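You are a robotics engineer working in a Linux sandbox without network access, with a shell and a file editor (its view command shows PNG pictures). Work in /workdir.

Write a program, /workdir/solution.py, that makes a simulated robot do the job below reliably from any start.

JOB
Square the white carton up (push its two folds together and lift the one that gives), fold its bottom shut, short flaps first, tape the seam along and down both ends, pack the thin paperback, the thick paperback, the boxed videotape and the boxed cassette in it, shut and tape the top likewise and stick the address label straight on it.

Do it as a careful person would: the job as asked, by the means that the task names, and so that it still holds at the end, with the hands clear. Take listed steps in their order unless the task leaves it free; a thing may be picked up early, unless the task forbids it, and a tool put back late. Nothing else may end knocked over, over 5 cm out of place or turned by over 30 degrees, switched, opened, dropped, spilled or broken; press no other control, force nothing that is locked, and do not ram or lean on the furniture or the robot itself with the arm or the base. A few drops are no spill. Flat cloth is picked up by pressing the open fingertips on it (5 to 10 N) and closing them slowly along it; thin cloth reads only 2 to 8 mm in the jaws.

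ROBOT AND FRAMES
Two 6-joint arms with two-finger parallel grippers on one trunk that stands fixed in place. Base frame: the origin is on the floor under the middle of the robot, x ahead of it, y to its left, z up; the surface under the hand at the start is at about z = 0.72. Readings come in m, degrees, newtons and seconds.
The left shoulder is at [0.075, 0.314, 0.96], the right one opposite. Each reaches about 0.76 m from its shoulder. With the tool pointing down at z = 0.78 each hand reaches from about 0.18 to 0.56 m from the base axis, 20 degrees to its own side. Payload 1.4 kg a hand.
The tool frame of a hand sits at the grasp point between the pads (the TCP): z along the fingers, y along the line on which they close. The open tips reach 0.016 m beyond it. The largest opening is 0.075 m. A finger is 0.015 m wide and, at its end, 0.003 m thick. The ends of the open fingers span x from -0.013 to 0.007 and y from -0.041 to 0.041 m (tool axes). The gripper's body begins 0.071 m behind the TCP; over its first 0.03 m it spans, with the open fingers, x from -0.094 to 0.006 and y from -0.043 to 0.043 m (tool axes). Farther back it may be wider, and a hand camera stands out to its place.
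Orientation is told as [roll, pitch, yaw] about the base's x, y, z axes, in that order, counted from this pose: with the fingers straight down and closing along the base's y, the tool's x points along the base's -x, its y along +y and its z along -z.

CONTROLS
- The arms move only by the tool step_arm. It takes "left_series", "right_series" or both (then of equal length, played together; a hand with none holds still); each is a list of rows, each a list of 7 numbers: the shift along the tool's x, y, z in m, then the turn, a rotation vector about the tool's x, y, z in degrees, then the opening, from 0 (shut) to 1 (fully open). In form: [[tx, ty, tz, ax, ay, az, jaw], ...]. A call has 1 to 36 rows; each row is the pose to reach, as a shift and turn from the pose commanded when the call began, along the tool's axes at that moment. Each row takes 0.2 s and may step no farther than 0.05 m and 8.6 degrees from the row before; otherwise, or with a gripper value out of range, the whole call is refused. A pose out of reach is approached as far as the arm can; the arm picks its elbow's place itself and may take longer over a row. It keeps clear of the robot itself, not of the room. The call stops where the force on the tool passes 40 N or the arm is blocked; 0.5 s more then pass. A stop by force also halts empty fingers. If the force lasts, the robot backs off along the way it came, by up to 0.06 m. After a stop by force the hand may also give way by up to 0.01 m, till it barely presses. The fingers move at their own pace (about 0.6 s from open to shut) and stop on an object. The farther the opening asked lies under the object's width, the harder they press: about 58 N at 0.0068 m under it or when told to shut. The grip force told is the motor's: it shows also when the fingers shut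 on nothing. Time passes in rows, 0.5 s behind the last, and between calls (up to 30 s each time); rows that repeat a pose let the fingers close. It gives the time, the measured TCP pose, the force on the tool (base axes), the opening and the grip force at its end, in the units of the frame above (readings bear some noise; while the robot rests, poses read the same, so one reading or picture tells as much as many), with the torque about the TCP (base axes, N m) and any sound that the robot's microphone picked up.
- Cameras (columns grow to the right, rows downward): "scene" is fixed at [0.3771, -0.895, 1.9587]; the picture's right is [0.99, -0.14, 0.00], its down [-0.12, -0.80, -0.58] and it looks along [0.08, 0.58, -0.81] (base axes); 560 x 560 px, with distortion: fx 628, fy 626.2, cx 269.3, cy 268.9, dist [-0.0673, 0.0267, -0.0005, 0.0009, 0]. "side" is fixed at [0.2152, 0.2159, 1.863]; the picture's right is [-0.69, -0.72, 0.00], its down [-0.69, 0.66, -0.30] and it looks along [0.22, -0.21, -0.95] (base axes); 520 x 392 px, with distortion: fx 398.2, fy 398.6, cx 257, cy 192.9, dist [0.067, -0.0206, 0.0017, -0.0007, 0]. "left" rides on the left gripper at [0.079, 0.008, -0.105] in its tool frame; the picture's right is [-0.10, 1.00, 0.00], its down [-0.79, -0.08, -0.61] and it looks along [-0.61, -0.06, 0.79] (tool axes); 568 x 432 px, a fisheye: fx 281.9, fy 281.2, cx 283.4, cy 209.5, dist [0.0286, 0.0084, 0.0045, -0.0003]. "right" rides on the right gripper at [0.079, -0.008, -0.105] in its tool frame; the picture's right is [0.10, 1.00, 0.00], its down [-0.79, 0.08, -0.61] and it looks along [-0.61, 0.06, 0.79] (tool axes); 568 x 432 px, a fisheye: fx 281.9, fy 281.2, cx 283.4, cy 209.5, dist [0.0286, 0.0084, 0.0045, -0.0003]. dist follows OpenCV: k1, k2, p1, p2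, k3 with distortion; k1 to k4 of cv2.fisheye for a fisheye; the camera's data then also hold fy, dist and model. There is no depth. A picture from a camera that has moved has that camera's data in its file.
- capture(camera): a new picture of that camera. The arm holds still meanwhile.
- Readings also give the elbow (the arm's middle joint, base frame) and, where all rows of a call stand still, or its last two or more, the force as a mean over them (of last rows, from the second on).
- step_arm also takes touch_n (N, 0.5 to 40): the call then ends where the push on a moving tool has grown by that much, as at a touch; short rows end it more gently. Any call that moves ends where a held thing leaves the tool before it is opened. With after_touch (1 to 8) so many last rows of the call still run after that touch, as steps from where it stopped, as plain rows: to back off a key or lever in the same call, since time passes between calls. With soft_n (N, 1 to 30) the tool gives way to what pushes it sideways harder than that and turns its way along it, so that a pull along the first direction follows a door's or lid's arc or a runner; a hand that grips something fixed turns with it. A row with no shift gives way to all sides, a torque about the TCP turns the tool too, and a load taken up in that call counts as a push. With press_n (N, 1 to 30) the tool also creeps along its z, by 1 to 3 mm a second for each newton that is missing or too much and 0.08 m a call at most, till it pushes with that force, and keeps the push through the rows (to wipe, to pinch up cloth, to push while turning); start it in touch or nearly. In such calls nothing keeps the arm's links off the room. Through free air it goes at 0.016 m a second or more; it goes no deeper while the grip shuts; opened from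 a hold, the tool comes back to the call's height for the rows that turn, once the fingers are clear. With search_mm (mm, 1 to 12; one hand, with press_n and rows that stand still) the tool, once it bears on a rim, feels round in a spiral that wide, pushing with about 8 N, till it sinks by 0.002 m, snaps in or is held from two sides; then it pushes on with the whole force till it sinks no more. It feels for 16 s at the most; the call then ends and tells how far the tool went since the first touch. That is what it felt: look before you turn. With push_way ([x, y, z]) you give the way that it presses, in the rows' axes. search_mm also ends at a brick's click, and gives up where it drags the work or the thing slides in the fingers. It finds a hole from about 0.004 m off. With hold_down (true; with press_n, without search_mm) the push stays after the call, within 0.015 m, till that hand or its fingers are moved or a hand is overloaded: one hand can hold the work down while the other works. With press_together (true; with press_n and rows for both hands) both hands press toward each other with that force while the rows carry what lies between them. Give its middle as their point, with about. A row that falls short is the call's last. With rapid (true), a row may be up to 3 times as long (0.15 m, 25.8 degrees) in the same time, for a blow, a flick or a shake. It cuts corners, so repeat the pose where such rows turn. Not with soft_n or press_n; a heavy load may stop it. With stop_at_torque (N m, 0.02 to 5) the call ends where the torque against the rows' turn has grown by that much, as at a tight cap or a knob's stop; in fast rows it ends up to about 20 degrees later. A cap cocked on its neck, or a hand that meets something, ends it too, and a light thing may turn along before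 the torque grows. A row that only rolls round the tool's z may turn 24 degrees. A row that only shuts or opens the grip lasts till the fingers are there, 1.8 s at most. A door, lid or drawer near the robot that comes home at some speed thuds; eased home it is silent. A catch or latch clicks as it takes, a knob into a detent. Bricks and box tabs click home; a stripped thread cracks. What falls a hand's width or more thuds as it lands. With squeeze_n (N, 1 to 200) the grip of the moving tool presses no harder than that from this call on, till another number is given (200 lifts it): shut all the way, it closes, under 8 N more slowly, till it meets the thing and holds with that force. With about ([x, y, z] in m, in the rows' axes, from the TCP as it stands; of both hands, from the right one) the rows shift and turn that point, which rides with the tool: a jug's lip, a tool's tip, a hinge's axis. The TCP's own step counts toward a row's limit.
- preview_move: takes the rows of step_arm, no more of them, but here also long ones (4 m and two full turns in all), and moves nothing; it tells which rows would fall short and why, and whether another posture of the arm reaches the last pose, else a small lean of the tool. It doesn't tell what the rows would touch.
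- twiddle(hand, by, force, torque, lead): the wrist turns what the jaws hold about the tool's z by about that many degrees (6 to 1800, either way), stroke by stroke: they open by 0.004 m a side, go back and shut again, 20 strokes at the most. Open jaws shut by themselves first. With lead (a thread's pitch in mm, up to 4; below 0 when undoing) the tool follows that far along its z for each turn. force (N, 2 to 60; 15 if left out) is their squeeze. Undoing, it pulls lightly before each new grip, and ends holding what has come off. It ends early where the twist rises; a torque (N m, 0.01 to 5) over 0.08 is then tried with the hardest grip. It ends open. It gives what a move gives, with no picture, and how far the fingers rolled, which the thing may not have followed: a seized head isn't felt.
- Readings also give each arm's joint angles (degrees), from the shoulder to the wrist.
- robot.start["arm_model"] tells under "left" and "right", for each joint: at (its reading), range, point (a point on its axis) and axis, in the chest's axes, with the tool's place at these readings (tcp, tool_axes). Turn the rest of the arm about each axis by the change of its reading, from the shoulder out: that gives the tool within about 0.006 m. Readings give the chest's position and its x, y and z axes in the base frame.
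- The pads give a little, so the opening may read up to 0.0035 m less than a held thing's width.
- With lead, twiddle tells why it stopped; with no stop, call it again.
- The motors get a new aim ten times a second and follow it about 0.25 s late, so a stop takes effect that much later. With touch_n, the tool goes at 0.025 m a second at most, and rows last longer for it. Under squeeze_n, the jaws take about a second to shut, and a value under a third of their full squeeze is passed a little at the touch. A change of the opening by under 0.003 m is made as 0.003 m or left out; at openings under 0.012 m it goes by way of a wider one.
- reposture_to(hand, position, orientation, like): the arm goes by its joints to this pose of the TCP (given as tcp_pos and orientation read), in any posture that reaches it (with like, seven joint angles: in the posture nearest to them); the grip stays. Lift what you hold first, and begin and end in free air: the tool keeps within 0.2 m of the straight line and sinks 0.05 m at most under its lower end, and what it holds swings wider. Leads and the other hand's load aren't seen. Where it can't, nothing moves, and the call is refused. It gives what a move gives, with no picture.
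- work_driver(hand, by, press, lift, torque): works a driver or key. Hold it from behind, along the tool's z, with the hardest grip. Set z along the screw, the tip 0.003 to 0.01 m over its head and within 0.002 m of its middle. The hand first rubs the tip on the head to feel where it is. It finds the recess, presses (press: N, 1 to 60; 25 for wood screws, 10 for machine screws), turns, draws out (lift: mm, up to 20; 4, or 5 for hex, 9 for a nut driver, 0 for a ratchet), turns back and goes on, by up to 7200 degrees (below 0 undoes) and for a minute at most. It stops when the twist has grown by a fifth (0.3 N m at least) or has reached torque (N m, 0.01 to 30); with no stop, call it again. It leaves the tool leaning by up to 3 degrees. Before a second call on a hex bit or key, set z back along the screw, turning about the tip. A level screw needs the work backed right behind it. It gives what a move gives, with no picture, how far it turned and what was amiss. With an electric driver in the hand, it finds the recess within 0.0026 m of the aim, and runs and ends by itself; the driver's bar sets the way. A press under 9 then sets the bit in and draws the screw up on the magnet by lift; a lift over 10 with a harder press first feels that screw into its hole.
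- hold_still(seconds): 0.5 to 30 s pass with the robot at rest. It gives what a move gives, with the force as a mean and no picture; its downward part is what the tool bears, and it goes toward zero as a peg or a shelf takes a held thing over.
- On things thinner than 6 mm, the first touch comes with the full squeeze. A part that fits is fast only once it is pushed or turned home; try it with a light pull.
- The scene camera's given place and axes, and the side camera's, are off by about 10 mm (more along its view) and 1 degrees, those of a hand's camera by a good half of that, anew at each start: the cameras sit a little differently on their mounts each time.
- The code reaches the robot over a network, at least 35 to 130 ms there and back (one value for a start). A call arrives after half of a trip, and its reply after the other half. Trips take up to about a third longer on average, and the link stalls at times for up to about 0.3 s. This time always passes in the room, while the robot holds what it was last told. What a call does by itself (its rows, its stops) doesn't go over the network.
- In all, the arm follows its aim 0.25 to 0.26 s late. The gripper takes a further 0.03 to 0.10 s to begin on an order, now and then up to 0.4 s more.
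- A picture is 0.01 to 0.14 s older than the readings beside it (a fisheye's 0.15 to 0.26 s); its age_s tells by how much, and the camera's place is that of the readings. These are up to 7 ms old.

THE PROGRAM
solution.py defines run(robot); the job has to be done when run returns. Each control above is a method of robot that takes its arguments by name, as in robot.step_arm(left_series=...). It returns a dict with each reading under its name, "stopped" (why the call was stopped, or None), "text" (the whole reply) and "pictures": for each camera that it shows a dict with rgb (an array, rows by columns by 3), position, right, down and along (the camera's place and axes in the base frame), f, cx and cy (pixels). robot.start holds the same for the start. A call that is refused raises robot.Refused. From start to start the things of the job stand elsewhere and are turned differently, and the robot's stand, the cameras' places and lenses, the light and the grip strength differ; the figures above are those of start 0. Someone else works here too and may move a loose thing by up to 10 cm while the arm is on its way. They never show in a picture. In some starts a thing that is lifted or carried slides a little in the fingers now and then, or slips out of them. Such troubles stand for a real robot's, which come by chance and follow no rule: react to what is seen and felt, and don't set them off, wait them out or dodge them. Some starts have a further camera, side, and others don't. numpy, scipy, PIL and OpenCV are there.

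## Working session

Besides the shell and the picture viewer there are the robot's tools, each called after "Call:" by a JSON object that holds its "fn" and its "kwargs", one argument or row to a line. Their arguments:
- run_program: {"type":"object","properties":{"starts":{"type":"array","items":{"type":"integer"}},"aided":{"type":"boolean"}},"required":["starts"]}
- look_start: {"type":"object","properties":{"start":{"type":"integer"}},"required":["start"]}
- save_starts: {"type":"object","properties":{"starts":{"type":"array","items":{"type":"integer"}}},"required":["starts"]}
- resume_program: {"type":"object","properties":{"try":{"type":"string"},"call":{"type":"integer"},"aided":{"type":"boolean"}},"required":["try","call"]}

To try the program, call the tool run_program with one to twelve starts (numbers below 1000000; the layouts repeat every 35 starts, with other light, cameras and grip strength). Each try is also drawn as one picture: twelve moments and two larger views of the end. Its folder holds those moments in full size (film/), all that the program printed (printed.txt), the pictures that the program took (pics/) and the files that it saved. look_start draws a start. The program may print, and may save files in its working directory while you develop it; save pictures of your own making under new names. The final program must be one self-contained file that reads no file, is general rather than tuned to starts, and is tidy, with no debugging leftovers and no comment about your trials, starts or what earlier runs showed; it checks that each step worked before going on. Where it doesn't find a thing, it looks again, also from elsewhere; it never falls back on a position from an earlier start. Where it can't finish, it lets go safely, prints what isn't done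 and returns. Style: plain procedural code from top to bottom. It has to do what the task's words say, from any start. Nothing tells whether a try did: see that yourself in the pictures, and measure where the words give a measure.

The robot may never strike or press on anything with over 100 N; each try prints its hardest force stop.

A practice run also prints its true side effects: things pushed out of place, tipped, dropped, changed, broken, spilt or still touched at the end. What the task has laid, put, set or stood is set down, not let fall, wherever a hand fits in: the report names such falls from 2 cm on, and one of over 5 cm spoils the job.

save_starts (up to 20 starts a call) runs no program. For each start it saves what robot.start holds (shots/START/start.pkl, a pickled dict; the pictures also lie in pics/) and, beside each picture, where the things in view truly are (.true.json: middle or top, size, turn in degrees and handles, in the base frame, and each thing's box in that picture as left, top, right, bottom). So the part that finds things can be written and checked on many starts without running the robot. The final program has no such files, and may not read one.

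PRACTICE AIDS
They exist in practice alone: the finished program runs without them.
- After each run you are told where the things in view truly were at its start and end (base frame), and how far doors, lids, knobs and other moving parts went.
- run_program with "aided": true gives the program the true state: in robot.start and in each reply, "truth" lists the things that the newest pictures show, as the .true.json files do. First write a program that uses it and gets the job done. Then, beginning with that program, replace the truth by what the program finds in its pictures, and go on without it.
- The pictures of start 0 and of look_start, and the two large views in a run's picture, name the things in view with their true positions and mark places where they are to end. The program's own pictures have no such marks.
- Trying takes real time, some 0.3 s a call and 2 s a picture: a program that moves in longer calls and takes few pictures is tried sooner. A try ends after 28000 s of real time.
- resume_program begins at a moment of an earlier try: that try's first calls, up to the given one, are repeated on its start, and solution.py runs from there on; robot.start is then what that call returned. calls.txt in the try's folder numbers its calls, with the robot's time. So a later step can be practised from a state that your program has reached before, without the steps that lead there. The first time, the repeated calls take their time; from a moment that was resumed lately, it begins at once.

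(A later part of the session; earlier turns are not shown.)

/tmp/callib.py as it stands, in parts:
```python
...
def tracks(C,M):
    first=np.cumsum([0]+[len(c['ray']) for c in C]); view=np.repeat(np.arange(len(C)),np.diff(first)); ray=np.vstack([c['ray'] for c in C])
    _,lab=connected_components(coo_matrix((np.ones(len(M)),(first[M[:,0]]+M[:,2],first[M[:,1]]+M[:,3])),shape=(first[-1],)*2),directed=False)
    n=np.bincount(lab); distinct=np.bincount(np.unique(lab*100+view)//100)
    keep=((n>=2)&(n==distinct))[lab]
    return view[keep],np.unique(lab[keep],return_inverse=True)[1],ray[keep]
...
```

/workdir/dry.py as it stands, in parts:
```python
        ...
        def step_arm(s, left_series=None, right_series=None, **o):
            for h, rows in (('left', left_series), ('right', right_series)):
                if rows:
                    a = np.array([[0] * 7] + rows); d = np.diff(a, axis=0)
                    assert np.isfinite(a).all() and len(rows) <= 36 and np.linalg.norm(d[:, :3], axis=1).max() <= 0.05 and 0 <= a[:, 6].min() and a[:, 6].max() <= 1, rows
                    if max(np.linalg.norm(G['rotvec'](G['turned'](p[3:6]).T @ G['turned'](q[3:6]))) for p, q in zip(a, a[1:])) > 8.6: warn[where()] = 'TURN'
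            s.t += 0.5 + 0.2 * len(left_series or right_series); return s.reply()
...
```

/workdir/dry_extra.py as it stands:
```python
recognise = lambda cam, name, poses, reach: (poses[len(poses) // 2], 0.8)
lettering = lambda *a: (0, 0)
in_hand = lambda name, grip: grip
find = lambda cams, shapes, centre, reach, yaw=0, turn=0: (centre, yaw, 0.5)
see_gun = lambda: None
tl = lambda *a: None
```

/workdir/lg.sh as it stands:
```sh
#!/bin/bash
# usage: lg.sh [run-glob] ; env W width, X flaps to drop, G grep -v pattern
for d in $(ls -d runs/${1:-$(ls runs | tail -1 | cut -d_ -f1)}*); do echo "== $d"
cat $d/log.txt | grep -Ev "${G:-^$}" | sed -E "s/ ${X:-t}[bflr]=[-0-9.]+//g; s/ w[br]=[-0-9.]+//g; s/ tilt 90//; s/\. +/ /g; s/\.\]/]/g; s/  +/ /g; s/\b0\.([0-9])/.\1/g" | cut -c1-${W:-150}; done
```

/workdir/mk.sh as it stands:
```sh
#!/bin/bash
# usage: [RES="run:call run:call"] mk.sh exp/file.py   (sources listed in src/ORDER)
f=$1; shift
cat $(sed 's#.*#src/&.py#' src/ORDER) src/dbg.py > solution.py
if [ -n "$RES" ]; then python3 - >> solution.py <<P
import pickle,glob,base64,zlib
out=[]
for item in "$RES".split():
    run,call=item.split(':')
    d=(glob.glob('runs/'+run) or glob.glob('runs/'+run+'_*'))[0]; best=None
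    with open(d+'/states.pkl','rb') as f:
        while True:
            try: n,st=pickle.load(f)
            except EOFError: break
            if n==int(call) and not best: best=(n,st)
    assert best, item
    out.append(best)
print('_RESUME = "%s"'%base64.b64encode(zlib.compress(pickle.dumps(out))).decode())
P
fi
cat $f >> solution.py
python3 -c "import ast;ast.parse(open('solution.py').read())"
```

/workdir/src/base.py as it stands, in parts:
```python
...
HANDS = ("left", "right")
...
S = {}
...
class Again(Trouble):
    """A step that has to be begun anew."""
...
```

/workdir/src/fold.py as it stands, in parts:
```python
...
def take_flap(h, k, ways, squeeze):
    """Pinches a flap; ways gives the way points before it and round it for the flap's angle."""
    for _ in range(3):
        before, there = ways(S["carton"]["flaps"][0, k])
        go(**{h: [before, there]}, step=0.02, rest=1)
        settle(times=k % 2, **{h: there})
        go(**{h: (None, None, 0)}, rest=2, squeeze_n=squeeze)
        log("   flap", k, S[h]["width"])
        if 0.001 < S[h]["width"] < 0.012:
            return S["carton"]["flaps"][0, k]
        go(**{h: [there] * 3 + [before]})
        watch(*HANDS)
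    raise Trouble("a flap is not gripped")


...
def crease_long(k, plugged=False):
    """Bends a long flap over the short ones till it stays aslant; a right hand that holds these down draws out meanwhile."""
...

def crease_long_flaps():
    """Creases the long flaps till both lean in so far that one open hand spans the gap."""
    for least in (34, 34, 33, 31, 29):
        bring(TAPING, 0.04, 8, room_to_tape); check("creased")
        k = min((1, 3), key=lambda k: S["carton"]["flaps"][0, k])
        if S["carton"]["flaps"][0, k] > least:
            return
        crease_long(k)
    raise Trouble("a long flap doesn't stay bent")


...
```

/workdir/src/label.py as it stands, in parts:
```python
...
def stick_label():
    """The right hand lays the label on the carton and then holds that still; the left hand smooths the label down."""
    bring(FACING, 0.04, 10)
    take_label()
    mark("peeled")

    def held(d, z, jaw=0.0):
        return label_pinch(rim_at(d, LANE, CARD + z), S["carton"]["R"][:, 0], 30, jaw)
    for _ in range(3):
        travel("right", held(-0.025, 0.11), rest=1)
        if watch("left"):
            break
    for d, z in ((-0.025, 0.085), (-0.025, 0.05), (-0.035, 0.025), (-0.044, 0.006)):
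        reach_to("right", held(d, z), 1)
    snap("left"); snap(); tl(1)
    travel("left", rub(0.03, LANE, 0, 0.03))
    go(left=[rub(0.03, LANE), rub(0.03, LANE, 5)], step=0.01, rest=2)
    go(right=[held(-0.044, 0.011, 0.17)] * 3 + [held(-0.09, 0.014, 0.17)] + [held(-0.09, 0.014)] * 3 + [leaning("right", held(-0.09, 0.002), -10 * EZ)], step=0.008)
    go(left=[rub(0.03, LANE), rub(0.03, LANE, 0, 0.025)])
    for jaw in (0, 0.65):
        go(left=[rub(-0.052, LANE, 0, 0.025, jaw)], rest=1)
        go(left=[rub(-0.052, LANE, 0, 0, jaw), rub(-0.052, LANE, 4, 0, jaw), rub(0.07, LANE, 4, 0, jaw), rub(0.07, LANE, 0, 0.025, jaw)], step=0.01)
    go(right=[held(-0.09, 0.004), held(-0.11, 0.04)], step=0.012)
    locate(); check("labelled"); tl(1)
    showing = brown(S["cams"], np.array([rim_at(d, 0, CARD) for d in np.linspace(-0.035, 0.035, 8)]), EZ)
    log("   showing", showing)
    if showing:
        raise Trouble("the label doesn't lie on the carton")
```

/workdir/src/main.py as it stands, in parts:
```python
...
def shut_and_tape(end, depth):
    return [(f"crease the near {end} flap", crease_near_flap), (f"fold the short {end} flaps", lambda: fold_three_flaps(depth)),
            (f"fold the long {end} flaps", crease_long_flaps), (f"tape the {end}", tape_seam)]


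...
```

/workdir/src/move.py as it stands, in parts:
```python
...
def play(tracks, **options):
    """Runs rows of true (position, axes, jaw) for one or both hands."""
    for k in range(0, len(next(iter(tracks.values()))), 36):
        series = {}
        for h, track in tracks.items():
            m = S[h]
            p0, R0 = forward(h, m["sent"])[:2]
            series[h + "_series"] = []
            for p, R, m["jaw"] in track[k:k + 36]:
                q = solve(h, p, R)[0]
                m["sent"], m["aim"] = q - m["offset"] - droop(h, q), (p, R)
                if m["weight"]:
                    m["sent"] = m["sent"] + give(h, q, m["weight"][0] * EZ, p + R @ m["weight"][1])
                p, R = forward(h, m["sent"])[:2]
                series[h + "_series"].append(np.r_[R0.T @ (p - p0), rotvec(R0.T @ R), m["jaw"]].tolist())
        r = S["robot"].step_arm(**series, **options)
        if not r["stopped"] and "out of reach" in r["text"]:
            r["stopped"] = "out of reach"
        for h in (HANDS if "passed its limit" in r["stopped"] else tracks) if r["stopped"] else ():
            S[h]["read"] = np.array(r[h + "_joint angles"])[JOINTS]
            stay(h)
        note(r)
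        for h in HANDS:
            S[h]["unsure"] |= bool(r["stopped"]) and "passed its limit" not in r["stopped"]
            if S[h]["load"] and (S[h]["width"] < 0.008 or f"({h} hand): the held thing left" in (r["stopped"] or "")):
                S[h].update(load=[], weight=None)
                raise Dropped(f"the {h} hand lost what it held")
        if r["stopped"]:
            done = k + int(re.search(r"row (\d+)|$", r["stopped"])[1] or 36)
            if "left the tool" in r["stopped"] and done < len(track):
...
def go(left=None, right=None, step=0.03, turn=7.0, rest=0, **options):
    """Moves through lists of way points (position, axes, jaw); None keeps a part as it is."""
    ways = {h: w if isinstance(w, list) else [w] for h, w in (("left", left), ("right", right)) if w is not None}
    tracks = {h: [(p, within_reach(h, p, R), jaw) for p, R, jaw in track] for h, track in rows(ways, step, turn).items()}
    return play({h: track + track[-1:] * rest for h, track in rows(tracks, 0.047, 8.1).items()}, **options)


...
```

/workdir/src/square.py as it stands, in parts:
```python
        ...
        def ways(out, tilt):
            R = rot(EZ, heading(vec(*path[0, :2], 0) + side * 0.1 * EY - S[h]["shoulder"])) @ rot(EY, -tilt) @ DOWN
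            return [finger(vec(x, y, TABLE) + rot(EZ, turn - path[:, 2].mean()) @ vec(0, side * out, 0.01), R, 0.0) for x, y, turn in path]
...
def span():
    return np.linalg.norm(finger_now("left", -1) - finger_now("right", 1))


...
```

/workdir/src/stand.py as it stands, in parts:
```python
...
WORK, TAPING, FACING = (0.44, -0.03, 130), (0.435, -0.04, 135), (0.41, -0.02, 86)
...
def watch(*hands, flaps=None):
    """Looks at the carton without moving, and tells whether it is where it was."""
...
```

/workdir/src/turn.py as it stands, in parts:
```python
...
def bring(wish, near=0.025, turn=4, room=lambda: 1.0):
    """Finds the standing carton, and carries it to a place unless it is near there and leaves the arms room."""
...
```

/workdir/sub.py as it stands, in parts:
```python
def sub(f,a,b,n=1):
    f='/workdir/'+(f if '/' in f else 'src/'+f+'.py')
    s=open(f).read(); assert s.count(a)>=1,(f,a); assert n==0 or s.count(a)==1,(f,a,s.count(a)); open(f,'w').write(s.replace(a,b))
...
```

View /workdir/v/a.png

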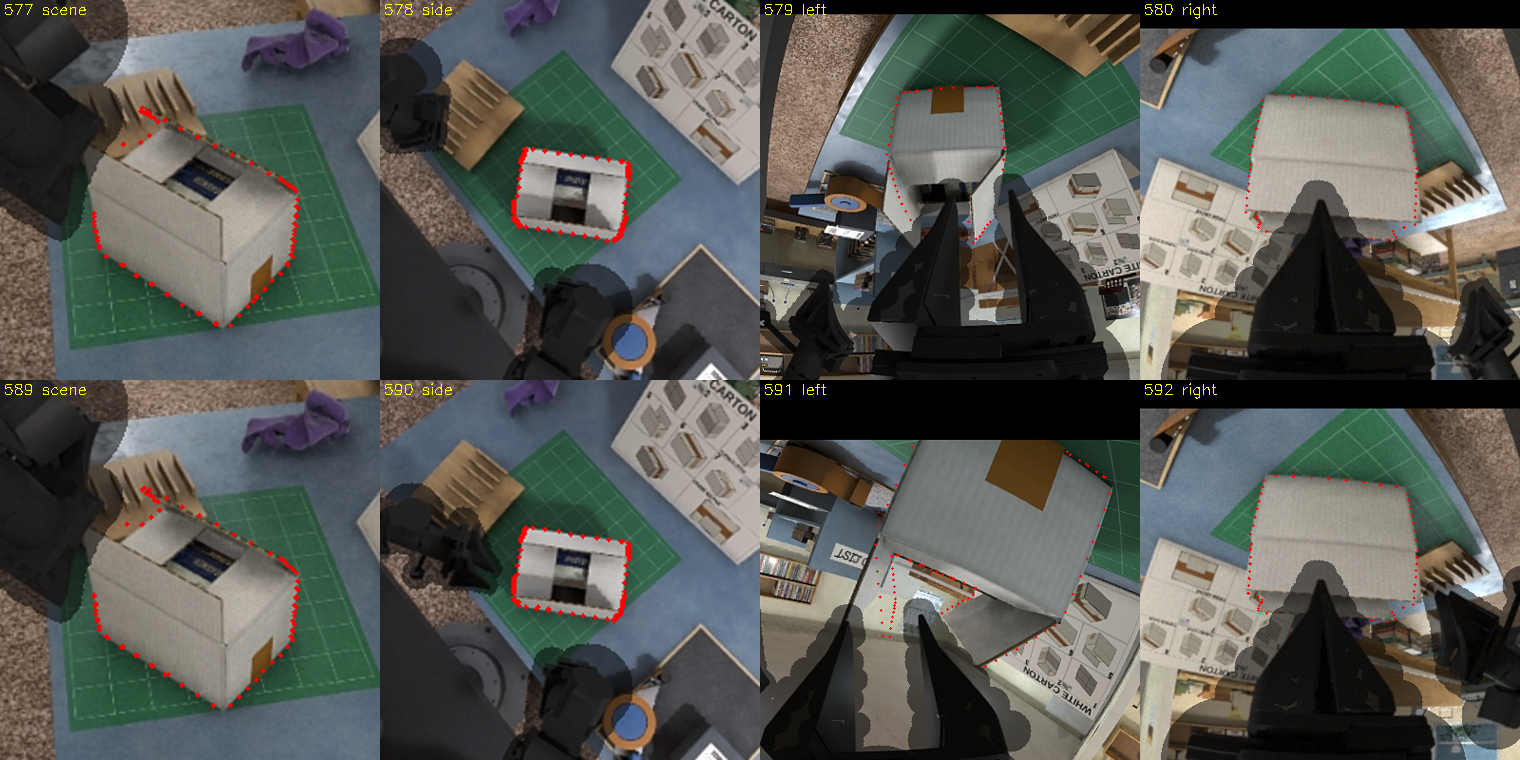

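```bash
cd /workdir && cat sub.py && cat > /tmp/e.py <<'E'
exec(open('/workdir/sub.py').read())
sub('fold','''    for _ in range(3):
        before, there = ways(S["carton"]["flaps"][0, k])''','''    for guess in (0, 35, 15, 0):
        before, there = ways(S["carton"]["flaps"][0, k])''')
sub('fold','''        go(**{h: [there] * 3 + [before]})
        watch(*HANDS)''','''        go(**{h: [there] * 3 + [before]})
        S["carton"]["flaps"][0, k] = guess
        watch(*HANDS)''')
sub('fold','''def crease_long_flaps():
''','''def crease_last_flap():
    bring(TAPING, 0.04, 8, room_to_tape)
    S["carton"]["flaps"][0, 1] = 0
    crease_long(1)


def crease_long_flaps():
''')
sub('fold','''    for least in (34, 34, 33, 31, 29):''','''    for least in (34, 33, 31, 29):''')
sub('main','''(f"fold the long {end} flaps", crease_long_flaps)''','''(f"fold the long {end} flaps", crease_last_flap)''')
sub('move','''        series = {}
        for h, track in tracks.items():''','''        series, before = {}, {h: dict(S[h]) for h in tracks}
        for h, track in tracks.items():''')
sub('move','''        r = S["robot"].step_arm(**series, **options)
''','''        try:
            r = S["robot"].step_arm(**series, **options)
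        except S["robot"].Refused:
            for h in tracks:
                S[h].update(before[h])
            raise Again("a pose is beyond an arm")
''')
E
python3 /tmp/e.py && W=200 ./lg.sh 105_start62 | cut -c1-170
```

```text
def sub(f,a,b,n=1):
    f='/workdir/'+(f if '/' in f else 'src/'+f+'.py')
    s=open(f).read(); assert s.count(a)>=1,(f,a); assert n==0 or s.count(a)==1,(f,a,s.count(a)); open(f,'w').write(s.replace(a,b))
def between_(f,a,b,new):
    f='/workdir/'+(f if '/' in f else 'src/'+f+'.py')
    s=open(f).read(); i=s.index(a); j=s.index(b,i+1) if b else len(s); open(f,'w').write(s[:i]+new+s[j:])
== runs/105_start62
 find flat carton [ .445 -.003] -83.5 .21
 find board [ .532 -.347] 10.2 .09
 find gun [ .43 -.31] 12.5 .07
 find label [ .481 -.425] 10.2 .37
 find rack [.411 .361] -1.0 .4
#### mark found call 29 t 38.3
 room -.01 [ .445 -.003 .72 ] -83.5 [-.0397 -.0045 0 ] (0, 8)
 slid to [ .5031 .0244 -106.1136]
 find flat carton [.5 .028] -100.1 .15
 room -.0062 [.5001 .0283 .72 ] -100.1136 [0 0 0] (0, 16)
 slid to [ .4917 .0357 -101.0509]
 find flat carton [.492 .035] -101.8 .17
 room -.0055 [.4917 .0346 .72 ] -101.8009 [0 0 0] (0, 16)
 slid to [ .4936 .0393 -100.6388]
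 find flat carton [.494 .039] -100.6 .16
 room -.0003 [.4936 .0393 .72 ] -100.6388 [0 0 0] (0, 16)
#### mark placed call 80 t 133.8
 landed -1.8 1.8 5.5 8.9 (0, 16)
 in [ -.2 0 -2.9 387.7] [ 0 -2]
 in [ -1.2 2 -1.9 386.7] [-0 -2]
 in [ -1 3.3 -0 387.1] [-2 -2]
 in [ .5 3.4 .3 385.5] [-2 -3]
 in [ .6 3.1 .3 382.8] [-2 -3]
 in [ -.7 3 .4 378.5] [-4 -3]
 in [ 0 2.7 .9 376.2] [-3 -2]
 in [ 1.1 2.1 .5 374 ] [-3 -1]
 in [ 1.7 1.7 1 371.6] [-4 -1]
 in [ 2.7 1 3.5 369.5] [0 2]
 in [ 1.7 -1.5 4.2 368.6] [1 4]
 in [ 1.7 -4.4 4.4 368.2] [-4 9]
 in [ 1.6 -7.5 3.3 368.1] [-1 9]
 in [ 1.7 -9.8 4.4 368.2] [-2 12]
 in [ 1.6 -12.8 4.2 368.1] [-3 15]
 in [ 1.2 -15.8 4 367.7] [-5 19]
 in [ .6 -18.5 3.8 367 ] [-4 21]
 in [ .8 -21.2 2.2 367.3] [-5 24]
 in [ .6 -22.8 2 368 ] [-5 25]
 in [ .5 -24.2 2.1 367.6] [-6 26]
 in [ .4 -25.7 2 367.6] [-6 28]
 in [ 0 -27.1 1.7 367.2] [-6 29]
 in [ .7 -28.2 2.6 367.9] [-6 28]
 in [ -.6 -30 1.1 366.4] [-6 31]
 fit [.4922 .0329 .7314] -99.6449 -.6805 .7752
 T after t=182.5: C[.511, .101, .722] yaw -100.0 tilt 0; bb=0 bf=.1 bl=0 br=0 wl=2
 find flat carton [.489 .032] -99.6 .16
 room -.0113 [.4886 .0316 .72 ] -99.6388 [0 0 0] (0, 16)
 slid to [ .4685 .0473 -106.0461]
 find flat carton [.474 .05 ] -105.5 .18
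 room -.0043 [.4735 .0502 .72 ] -105.5461 [0 0 0] (0, 16)
 slid to [ .4901 .0354 -101.4032]
 find flat carton [.491 .031] -101.2 .17
 room -.0113 [.4911 .0314 .72 ] -101.1532 [0 0 0] (0, 16)
 slid to [ .5031 .0295 -106.1136]
 find flat carton [.511 .028] -108.4 .16
 room -.0136 [.5111 .0275 .72 ] -108.3636 [-.038 .0126 0 ] (8, 16)
 slid to [ .5031 .0295 -106.1136]
 find flat carton [.503 .033] -105.1 .17
 room -.0077 [.5031 .0325 .72 ] -105.1136 [-.0386 .0104 0 ] (0, 16)
 slid to [ .4917 .0357 -101.0509]
 find flat carton [.496 .037] -100.1 .17
 room -.0102 [.4957 .0366 .72 ] -100.0509 [-.0394 .007 0 ] (0, 16)
 slid to [ .5031 .0327 -106.1136]
 find flat carton [.504 .031] -107.1 .15
 room -.0054 [.5041 .0307 .72 ] -107.1136 [-.0382 .0118 0 ] (0, 16)
#### mark placed call 236 t 341.4
 landed -2.1 1.8 4.2 13.9 (0, 16)
 in [ -2.9 0 -3.3 383.8] [-2 -3]
 in [ -2.6 2.3 -1.2 384 ] [ 0 -2]
 in [ -2.6 3.2 .2 384 ] [ 0 -1]
 in [ -2.5 3 .5 381.4] [ 1 -1]
 in [ -2.8 2.6 -1.7 378.3] [-3 -3]
 in [ -1.3 3.8 2.4 379.5] [1 0]
 in [ -1.8 2.1 1.5 379.1] [-3 -2]
 in [ -1.9 1.1 1.4 379 ] [-0 -1]
 in [ -1.8 .1 1.1 379.1] [-2 0]
 in [ -1.4 -.7 -2.7 376.8] [-4 -2]
 in [ -1.2 1.2 -2.4 377 ] [-4 -2]
 in [ -1.2 2.9 -.3 377 ] [-1 -2]
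 in [ -.2 3.1 .9 374.9] [-3 -3]
 in [ -.1 2.5 .6 372 ] [-5 -3]
 in [ .1 2.1 -.2 369.2] [-3 -2]
 in [ 1.3 2.2 .5 367.5] [-3 -1]
 in [ 4.5 1.9 .3 367.6] [-3 0]
 in [ 7.3 1.7 -.2 367.6] [-7 -0]
 in [ 10.8 1.9 -.4 367.6] [-6 -0]
 planted [2.4 1.1 .9] [-6 1.2 7.3] .3692
 bitten [.3 3 .4] [-5.8 9.4 5.7] .3719
 T 40 t=379.8: C[.526, .089, .722] yaw -106.0 tilt 0; bb=0 bf=.3 bl=0 br=0 wl=40.9
 span .3505 [-2.7 2.6 .3]
 square [ -3.8 -12.8 12.3] [-3.6 3 .7] .236
 fit [ .4859 -.0335 .7975] -108.0881 87.005 .9129
 T after t=410.2: C[.493, -.035, .722] yaw -108.0 tilt 0; bb=0 bl=0 br=0 wl=87
#### mark squared call 288 t 410.2
```

```bash
cd /workdir && cat src/square.py
```

```text
# ---------------------------------------------------------------- squaring the carton up

FOLD = 0.187
LEANS = (20, 25)
BITES = [(0.0034, 0.0084), (0.0034, 0.0084), (0.0028, 0.0076), (0.004, 0.0092), (0.0034, 0.0084)]


def fold_axes(yaw, lean, pitch):
    return rot(EZ, yaw + 90) @ rot(EX, lean) @ rot(EY, -pitch) @ DOWN


def bite_jaw(k, height):
    """The opening at which a leaning hand with one fingertip on the table has the other at the height of the crease."""
    return max(0.0, height / sind(LEANS[k]) - 0.0046) / 0.075


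def fold_way(k, middle, yaw, pitch, height):
    """The way point that stands the left (0) or right (1) hand on the table beside its fold."""
    side, jaw = 2 * k - 1, k * bite_jaw(k, height)
    out = FOLD + 0.007 + (jaw * 0.075 + 0.0046) * cosd(LEANS[k])
    return finger(middle + rot(EZ, yaw) @ vec(side * out, 0, 0), fold_axes(yaw, side * LEANS[k], pitch), jaw, -side)


def flat_rim(at, yaw):
    corners = np.c_[oblong(0, 0, 0.374, 0.276), np.full(4, TABLE + 0.004)] @ rot(EZ, yaw).T + vec(at[0], at[1], 0)
    return np.vstack([line(a, b, 9, 0)[1:] for a, b in zip(corners, np.roll(corners, 1, 0))])


def room_to_square(at, yaw):
    """How much room there is to square the carton up at a place, the point between the hands, and the best pitch for each."""
    d, along = rot(EZ, yaw).T[:2]
    rim = min(gap(flat_rim(at, yaw), obstacles("table", "carton")) + 0.008, at[0] - FOLD * abs(d[0]) - 0.07 * abs(d[1]) - S["edge"])
    stances = []
    for offset in (0, -0.04)[:1 + (rim > -0.01)]:
        middle, hands = vec(at[0], at[1], TABLE) + offset * along, []
        for k, h in enumerate(HANDS):
            options = []
            for pitch in (0, 8, 16):
                later = (finger(middle - 0.045 * d, fold_axes(yaw, -34, pitch), 0, -1),
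                         finger(middle + 0.17 * d + 0.15 * EZ, fold_axes(yaw, LEANS[1], pitch), 0.2, 1))[k]
                room = ease(h, [fold_way(k, middle, yaw, pitch, BITES[0][k]), later], "table", "carton")
                options.append((min(room, 0.024) - 1.5e-4 * pitch + 0.05 * offset, pitch))
            hands.append(max(options))
        stances.append((min(rim, hands[0][0], hands[1][0]), middle, (hands[0][1], hands[1][1])))
    return max(stances, key=lambda stance: stance[0])


def flat_spot():
    """The middle and the turn of the carton, as if it lay flat from its left fold on."""
    c = S["carton"]
    return (c["at"] + WIDE / 2 * (1 - cosd(c["shear"])) * c["R"][:, 0]) * vec(1, 1, 0) + TABLE * EZ, heading(c["R"][:, 0])


def slide_path(to):
    """Places (x, y, turn) by which the flat carton can slide to another, and the least gap that it keeps on the way."""
    (at, yaw), things = flat_spot(), obstacles("table", "carton")
    path = np.linspace((at[0], at[1], yaw), to, 3 + int(max(abs(to[2] - yaw) / 10, np.linalg.norm(to[:2] - at[:2]) / 0.03)))
    least = 0.012
    for x in path[1:-1]:
        rim = flat_rim(x[:2], x[2])
        room, y = max((min(gap(rim + (0, y, 0, 0), things), 0.012) - 0.05 * abs(y), y) for y in (0, -0.01, 0.01, -0.02, 0.02, -0.03, 0.03))
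        least, x[1] = min(least, room), x[1] + y
    return path, least


def place_to_square():
    """The roomiest place (x, y, turn) near by to which the flat carton can slide."""
    at, yaw = flat_spot()

    def merit(x):
        room = min(room_to_square(x[:2], x[2])[0], 0.02) - 0.02 * np.linalg.norm(x[:2] - at[:2]) - 4e-5 * abs(x[2] - yaw)
        return room + (1.5 * min(slide_path(x)[1] - 0.004, 0) if room > -0.01 else -0.1)
    lane = (S["rack"][0][1] + S["board"][0][1]) / 2
    starts = [(x, lane + y, w) for x in np.arange(0.35, 0.51, 0.03) for y in (0, 0.015, 0.03, 0.045) for w in range(-120, -59, 10)]
    return search(merit, [(at[0], at[1], yaw)] + starts, (0.015, 0.01, 5), 200)[0]


def flat_has_moved():
    if S["carton"]["shear"] > 10:
        return not watch()
    if not has_moved("flat carton", flat_spot(), pictures(*HANDS)):
        return False
    find_flat(*flat_spot())
    return True


def find_flat(at, yaw):
    aside(*HANDS)
    put_carton(lying(*spot_of("flat carton", pictures(*HANDS), at, 0.15, yaw, 60), 2))


def slide_flat(to):
    """Drags the flat carton toward a place with a fingertip of each hand pressed on it."""
    path = slide_path(to)[0]
    path = path[np.abs(path[:, 2] - path[0, 2]) < 56]
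    paths = {}
    for h, side in zip(HANDS, (1, -1)):
        def ways(out, tilt):
            R = rot(EZ, heading(vec(*path[0, :2], 0) + side * 0.1 * EY - S[h]["shoulder"])) @ rot(EY, -tilt) @ DOWN
            return [finger(vec(x, y, TABLE) + rot(EZ, turn - path[:, 2].mean()) @ vec(0, side * out, 0.01), R, 0.0) for x, y, turn in path]
        paths[h] = max((ways(out, tilt) for tilt in (15, 25, 35) for out in (0.1, 0.085)), key=lambda w: min(ease(h, w, "table", "carton"), 0.02))
        travel(h, moved(paths[h][0], 0.05 * EZ))
    if flat_has_moved():
        return
    drag = {h: 3 * (ways[-1][0] - ways[0][0]) / (np.linalg.norm(ways[-1][0] - ways[0][0]) + 0.003) - 4 * EZ for h, ways in paths.items()}
    go(**{h: [moved(ways[0], 0.01 * EZ), leaning(h, ways[0], -4 * EZ)] for h, ways in paths.items()}, step=0.015, rest=1)
    goals = {h: finger_now(h) + ways[-1][0] - ways[0][0] for h, ways in paths.items()}
    go(**{h: [leaning(h, way, drag[h]) for way in ways[1:]] for h, ways in paths.items()}, step=0.012, rest=1)
    for _ in range(2):
        lack = {h: (goals[h] - finger_now(h)) * vec(1, 1, 0) for h in HANDS}
        go(**{h: (S[h]["aim"][0] + np.clip(lack[h], -0.015, 0.015),) for h in HANDS}, step=0.008, rest=1)
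    go(**{h: [(S[h]["p"], S[h]["R"]), (S[h]["p"] + 0.05 * EZ,)] for h in HANDS}, step=0.02)
    log("   slid to", path[-1])
    find_flat(vec(*path[-1, :2], TABLE), path[-1, 2])


def feel_table(**ways):
    """Lowers the hands to way points in short steps, each till it bears on the table."""
    go(**{h: [moved(way, 0.015 * EZ), moved(way, 0.007 * EZ)] for h, way in ways.items()}, step=0.012, rest=1)
    for z in np.arange(5, -9, -1.5) / 1000:
        go(**{h: moved(way, z * EZ) for h, way in ways.items()})
        ways = {h: way for h, way in ways.items() if z > 0.004 or S[h]["force"][2] < 6.5}
        if not ways:
            return


def span():
    return np.linalg.norm(finger_now("left", -1) - finger_now("right", 1))


def close_in(R, d, width):
    """Steers the left fingertips along just over the table till the carton is between both hands, and tells whether it is."""
    aim = finger_now("left", -1) + 0.0026 * EZ
    level = aim[2]
    for _ in range(24):
        go(left=finger(aim, R, 0.0, -1))
        tip = finger_now("left", -1)
        log("      in", np.round(1000 * vec((aim - tip) @ d, aim[2] - level, tip[2] - level, span()), 1), np.round([S["left"]["force"] @ d, S["left"]["force"][2]]))
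        if S["last"]["stopped"] or span() < width - 0.012:
            return False
        if (aim - tip) @ d > 0.008 and span() < width + 0.008 and tip[2] > level - 0.002:
            return True
        aim = aim + 0.7 * (level - tip[2]) * EZ + 0.003 * (abs(level - tip[2]) < 0.0012) * d
    return False


def push_folds(middle, yaw, pitches, heights):
    """Pushes the folds together and lifts the one that gives till the carton is past square; gives where its left fold ends."""
    d, first = rot(EZ, yaw) @ EX, S["carton"]["shear"]
    left, right = (fold_way(k, middle, yaw, pitches[k], heights[k]) for k in (0, 1))
    swung = lambda shear: WIDE * ((cosd(shear) - 1) * d + (sind(shear) - sind(2)) * EZ)
    width = lambda shear: np.linalg.norm((LONG + WIDE + 0.004) * d + swung(shear))

    def folds(shear, lift=0.002):
        shift = np.interp(shear, (45, 90), (0, 0.14)) * d
        return staying + shift + np.interp(shear, (40, 45, 85, 92), (0, 0.01, 0.01, 0.005)) * EZ, rising + shift + swung(shear) + lift * EZ

    def left_at(p, force, lean=LEANS[0]):
        return leaning("left", finger(p, fold_axes(yaw, -lean, pitches[0]), bite_jaw(0, heights[0]), -1), force)

    def right_at(p, force, lean=LEANS[1]):
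        return leaning("right", finger(p, fold_axes(yaw, lean, pitches[1]), right[2], 1), force, p)

    def squeeze(*steps):
        pairs = [(folds(shear, lift), push, np.interp(shear, (45, 92), (20, 34))) for shear, push, lift in steps]
        return not go(left=[left_at(a, push * unit(c - a), lean) for (a, c), push, lean in pairs],
                      right=[right_at(c, push * unit(a - c)) for (a, c), push, _ in pairs], step=0.02, turn=5)["stopped"]
    if first > 10:
        reach_to("right", moved(right, swung(first) - 0.008 * EZ))
        feel_table(left=left)
    else:
        feel_table(left=left, right=right)
    rising, level = finger_now("right", 1) - swung(first), finger_now("left", -1)[2] + heights[0] - 0.0046 * sind(LEANS[0])
    log("   landed", np.round(1000 * (finger_now("left", 1)[2] - TABLE), 1), np.round(1000 * (finger_now("right", -1)[2] - TABLE), 1), S["left"]["force"][2], S["right"]["force"][2], pitches)
    opened = close_in(left[1], d, width(first))
    staying = vec(*finger_now("left", -1)[:2], level)
    if opened:
        ramp = [(2, push, 0.02) for push in (12, 14, 17, 20, 23)] + [(8, 25, 0.012), (15, 21, 0.005), (25, 14, 0.002), (40, 10, 0.002)]
        if first > 10:
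            ramp = [(first, 10, 0), (max(first, 40), 10, 0.002)]
        else:
            go(left=left_at(staying, 3 * d - 6 * EZ), rest=2)
            log("   planted", np.round(1000 * (finger_now("left", -1) - staying), 1), S["left"]["force"], span())
            go(left=left_at(staying, 11 * d - 4 * EZ), right=right_at(rising, -8 * d - 3 * EZ), step=0.02, turn=5)
            log("   bitten", np.round(1000 * (finger_now("left", -1) - staying), 1), S["left"]["force"], span())
        opened = squeeze(*ramp) and -0.027 < span() - width(ramp[-1][0]) < 0.011
        tt("40"); log("   span", span(), np.round(1000 * (finger_now("left", -1) - staying), 1))
        if not opened and not S["last"]["stopped"]:
            squeeze(((first + ramp[-1][0]) / 2, 10, 0), (first, 8, 0), (first, 0, 0))
    if not opened or not squeeze(*[(shear, 8, 0.002) for shear in (45, 55, 65, 75, 85, 92) if shear > first]):
        fold = finger_now("left", -1)
        go(**{h: [(S[h]["p"] + 0.003 * EZ, S[h]["R"]), (S[h]["p"] - 0.06 * S[h]["R"][:, 2],)] for h in HANDS}, step=0.02)
        return fold
    a, c = folds(92)
    log("   square", np.round(1000 * (finger_now("left", -1) - a), 1), S["left"]["force"], span())
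    go(left=left_at(a, 0 * d, 34), right=right_at(c, -4 * d - 10 * EZ), step=0.01)
    go(left=[left_at(a - 0.03 * d + 0.02 * EZ, 0 * d, 30), left_at(a - 0.06 * d + 0.21 * EZ, 0 * d)])
    go(right=[right_at(folds(shear)[1], -4 * sind(shear) * d - 10 * EZ, 22 - (shear - 90) * 0.2) for shear in range(100, 141, 10)], step=0.02)
    note(S["robot"].hold_still(seconds=10))
    go(right=[right_at(folds(shear)[1], 0 * d, 12) for shear in range(135, 89, -9)], step=0.02)
    go(right=moved(S["right"]["aim"] + (None,), 0.02 * d + 0.06 * EZ))
    return a


def find_lying(fold, yaw):
    """Finds the carton near where its left fold was, however far it has opened."""
    aside(*HANDS)
    cams, d = pictures(*HANDS), rot(EZ, yaw) @ EX
    guesses = [lying(fold + (LONG + WIDE * cosd(shear)) / 2 * d, yaw, shear) for shear in (88, 65, 45, 25)]
    c = fit_carton(cams, guesses[0], shear=15)
    if c["seen"] < 0.65:
        fits = [fit_carton(cams, guess, 0.04, 10, 15, rise=0.01) for guess in guesses + [search_carton(cams, guess) for guess in guesses]]
        c = max(fits, key=lambda fit: fit["seen"])
    log("   fit", c["at"], heading(c["R"][:, 0]), c["shear"], c["seen"]); tt("after")
    if c["seen"] > 0.6 and c["shear"] > 10:
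        put_carton(c)
    else:
        find_flat(fold + FOLD * d, yaw)


def square_up():
    slides = 0
    for heights in BITES:
        for _ in range(7):
            at, yaw = flat_spot()
            room, middle, pitches = room_to_square(at, yaw)
            log("   room", room, at, yaw, middle - at, pitches)
            if room < 0.012 - 0.002 * slides and S["carton"]["shear"] < 10:
                to = place_to_square()
                if room_to_square(to[:2], to[2])[0] > room + 0.003:
                    slide_flat(to)
                    slides += 1
                    continue
            mark("placed")
            for k, h in enumerate(HANDS):
                travel(h, moved(fold_way(k, middle, yaw, pitches[k], heights[k]), (0.05 + k * WIDE * sind(S["carton"]["shear"])) * EZ))
            if not flat_has_moved():
                find_lying(push_folds(middle, yaw, pitches, heights) + at - middle, yaw)
                break
        if abs(S["carton"]["shear"] - 90) < 20:
            return
    raise Trouble("the carton is not squared up")
```

```bash
cd /workdir && cat > /tmp/e.py <<'E'
exec(open('/workdir/sub.py').read())
sub('square','''        if S["last"]["stopped"] or span() < width - 0.012:''','''        if S["last"]["stopped"] or span() < width - 0.012 or aim[2] < level - 0.012:''')
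E
python3 /tmp/e.py && ./mk.sh src/main.py && python3 dry.py 2>&1 | tail -3
```

```text
    raise TypeError("argument should be a bytes-like object or ASCII "
                    "string, not %r" % s.__class__.__name__) from None
TypeError: argument should be a bytes-like object or ASCII string, not 'NoneType'
```

```bash
cd /workdir && cat mk.sh dry.py && sed -n 1,80p src/dbg.py && python3 dry.py 2>&1 | tail -30
```

```text
#!/bin/bash
# usage: [RES="run:call run:call"] mk.sh exp/file.py   (sources listed in src/ORDER)
f=$1; shift
cat $(sed 's#.*#src/&.py#' src/ORDER) src/dbg.py > solution.py
if [ -n "$RES" ]; then python3 - >> solution.py <<P
import pickle,glob,base64,zlib
out=[]
for item in "$RES".split():
    run,call=item.split(':')
    d=(glob.glob('runs/'+run) or glob.glob('runs/'+run+'_*'))[0]; best=None
    with open(d+'/states.pkl','rb') as f:
        while True:
            try: n,st=pickle.load(f)
            except EOFError: break
            if n==int(call) and not best: best=(n,st)
    assert best, item
    out.append(best)
print('_RESUME = "%s"'%base64.b64encode(zlib.compress(pickle.dumps(out))).decode())
P
fi
cat $f >> solution.py
python3 -c "import ast;ast.parse(open('solution.py').read())"
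"""dry run of solution.py from its embedded resume state(s) with a perfect robot and no pictures"""
import sys, os, pickle, base64, zlib, numpy as np, traceback, time
os.makedirs('/tmp/dry', exist_ok=True); src = open('/workdir/solution.py').read(); os.chdir('/tmp/dry')
def dry(k):
    G = {}; exec(compile(src, '/workdir/solution.py', 'exec'), G); S = G['S']
    sts = pickle.loads(zlib.decompress(base64.b64decode(G['_RESUME'])))
    if k >= len(sts): return False
    n, st = sts[k]; warn = {}
    def where():
        return '<'.join(f"{f.name}:{f.lineno}" for f in traceback.extract_stack()[::-1] if f.filename.endswith('solution.py') and f.name not in ('play', 'go', 'call', 'run', '<lambda>', 'travel', '<listcomp>', '<dictcomp>'))[:70]
    class R:
        Refused = RuntimeError
        start = st['last']; t = st['last']['time']; calls = 0; pics = 0
        def reply(s):
            r = dict(stopped=None, text='heard: rip snap', time=round(s.t, 1)); s.calls += 1
            for h in G['HANDS']:
                q = np.zeros(7); q[G['JOINTS']] = S[h]['sent']
                r.update({h + '_joint angles': q, h + '_width': max(S[h]['jaw'] * 0.075, 0.022 if "take_gun" in where() or S[h]["load"] else G["ITEMS"][next(f for f, _ in traceback.walk_stack(None) if f.f_code.co_name == "grip_item").f_locals["name"]]["size"][1] - 0.002 if "grip_item" in where() else 0.003), h + '_wrist_force': np.zeros(3)})
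            return r
        def step_arm(s, left_series=None, right_series=None, **o):
            for h, rows in (('left', left_series), ('right', right_series)):
                if rows:
                    a = np.array([[0] * 7] + rows); d = np.diff(a, axis=0)
                    assert np.isfinite(a).all() and len(rows) <= 36 and np.linalg.norm(d[:, :3], axis=1).max() <= 0.05 and 0 <= a[:, 6].min() and a[:, 6].max() <= 1, rows
                    if max(np.linalg.norm(G['rotvec'](G['turned'](p[3:6]).T @ G['turned'](q[3:6]))) for p, q in zip(a, a[1:])) > 8.6: warn[where()] = 'TURN'
            s.t += 0.5 + 0.2 * len(left_series or right_series); return s.reply()
        def hold_still(s, seconds): s.t += seconds; return s.reply()
    wr = G['within_reach']
    play = G['play']
    def played(tracks, **o):
        for h, tr in tracks.items():
            room = min(G['solve'](h, p, Rr)[1] for p, Rr, j in tr)
            g = {name: min(G['gap'](G['arm_balls'](h, p, Rr, j), b) for p, Rr, j in tr[::2]) for name, b in S['room'].items() if name not in ('carton', 'table') and b}
            near = min(g, key=g.get)
            if room < 4.5 or g[near] < 0.004: warn[where() + ' ' + h[0]] = f"room {room:.0f} {near} {g[near]*1000:.0f}"
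        ends = {h: tracks[h][-1] if h in tracks else S[h]['aim'] + (S[h]['jaw'],) for h in G['HANDS']}
        b = G['between'](*[G['arm_balls'](h, *w) for h, w in ends.items()])
        if b < 0.012: warn[where() + ' arms'] = f"{b*1000:.0f}"
        return play(tracks, **o)
    r = R()
    def look(name): r.pics += 1; return dict(name=name)
    G.update(play=played, look=look, has_moved=lambda *a, **k: False, fit_carton=lambda cams, c, **k: dict(c, seen=0.9),
             spot_of=lambda name, cams, centre, reach, yaw=0, *a, **k: (G['vec'](centre[0], centre[1], 0.72), yaw), log=lambda *a: print(*a) if os.environ.get("V") and "~~" not in str(a[0]) else None, check=lambda *a, **k: None, tt=lambda *a: None, tg=lambda *a: None, ti=lambda *a, **k: None, report=lambda *a: None, true_grip=lambda: S["grip"])
    if os.path.exists('/workdir/dry_extra.py'): exec(open('/workdir/dry_extra.py').read(), G)
    t = time.time()
    try: G['run'](r)
    except Exception: print(''.join(traceback.format_exc().splitlines(True)[-7:]))
    for w, v in warn.items(): print('  ', w, v)
    print(f"dry {k}: calls {r.calls} pictures {r.pics} sim {r.t:.0f}s cpu {time.time() - t:.0f}s done {S.get('done')}")
    return True
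k = 0
while dry(k): k += 1


# ---------------------------------------------------------------- debugging
import pickle as _pickle, base64 as _b64, zlib as _zlib
np.set_printoptions(precision=4, suppress=True, linewidth=200)
_shots = [0]
_RESUME = None


def log(*a):
    a = [round(float(x), 4) if isinstance(x, (float, np.floating)) else x for x in a]
    with open("log.txt", "a") as f:
        print(*a, file=f)


def show(tag, hands=HANDS):
    r = S["last"]
    out = f"[{tag}] t={r.get('time')} {(r.get('stopped') or '')[:70]}"
    for h in hands:
        m = S[h]
        out += f"\n   {h[0]} p={m['p']} err={np.round((m['p'] - m['aim'][0]) * 1000)} rerr={np.round(rotvec(m['R'] @ m['aim'][1].T))} F={m['force']} w={m['width']} q={np.round(m['q'])}"
    log(out)


def snap(*names):
    return [look(n) for n in names or S["fixed"] if n in S]


def truth():
    return S["truth"]


def tt(tag=""):
    out = f"   T {tag} t={S['last'].get('time')}:"
    parts = []
    for n, t in truth().items():
        if not t.get("fresh"):
            continue
        if n == "white carton":
            out += f" C{t['centre']} yaw {t['yaw']} tilt {t['tilt']};"
        elif "now" in t:
            w = n.split()
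            parts.append(f"{w[3][0]}{w[2][0]}={t['now']:g}")
    log(out, " ".join(sorted(parts)))


class _Proxy:
    def __init__(self, robot, n):
        self._r, self.n, self.start, self.Refused = robot, n, robot.start, robot.Refused

    def __getattr__(self, name):
        f = getattr(self._r, name)

        def call(**kw):
            _save()
            r = f(**kw)
            self.n += 1
            _seen(r)
            if r.get("stopped") and "as much as was asked" not in r["stopped"]:
                log("   !! call", self.n, name, r["stopped"][:150])
            if "sound" in r.get("text", "") or "heard" in r.get("text", ""):
                log("   ~~ call", self.n, [l for l in r["text"].split("\n") if "sound" in l or "heard" in l])
            return r
        return call


def _seen(r):
    for t in S.setdefault("truth", {}).values():
        t["fresh"] = False
    for t in r.get("truth") or []:
        S["truth"][t["name"]] = dict(t, fresh=True)


_saved = set()
def _save(force=False):
    if S["robot"].n in _saved and not force:
        return
    _saved.add(S["robot"].n)
    st = {k: v for k, v in S.items() if k not in ("robot", "cams")}
    st["last"] = {k: v for k, v in st["last"].items() if k != "pictures"}
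Traceback (most recent call last):
  File "/workdir/dry.py", line 52, in <module>
    while dry(k): k += 1
          ~~~^^^
  File "/workdir/dry.py", line 6, in dry
    sts = pickle.loads(zlib.decompress(base64.b64decode(G['_RESUME'])))
                                       ~~~~~~~~~~~~~~~~^^^^^^^^^^^^^^
TypeError: argument should be a bytes-like object or ASCII string, not 'NoneType'
```

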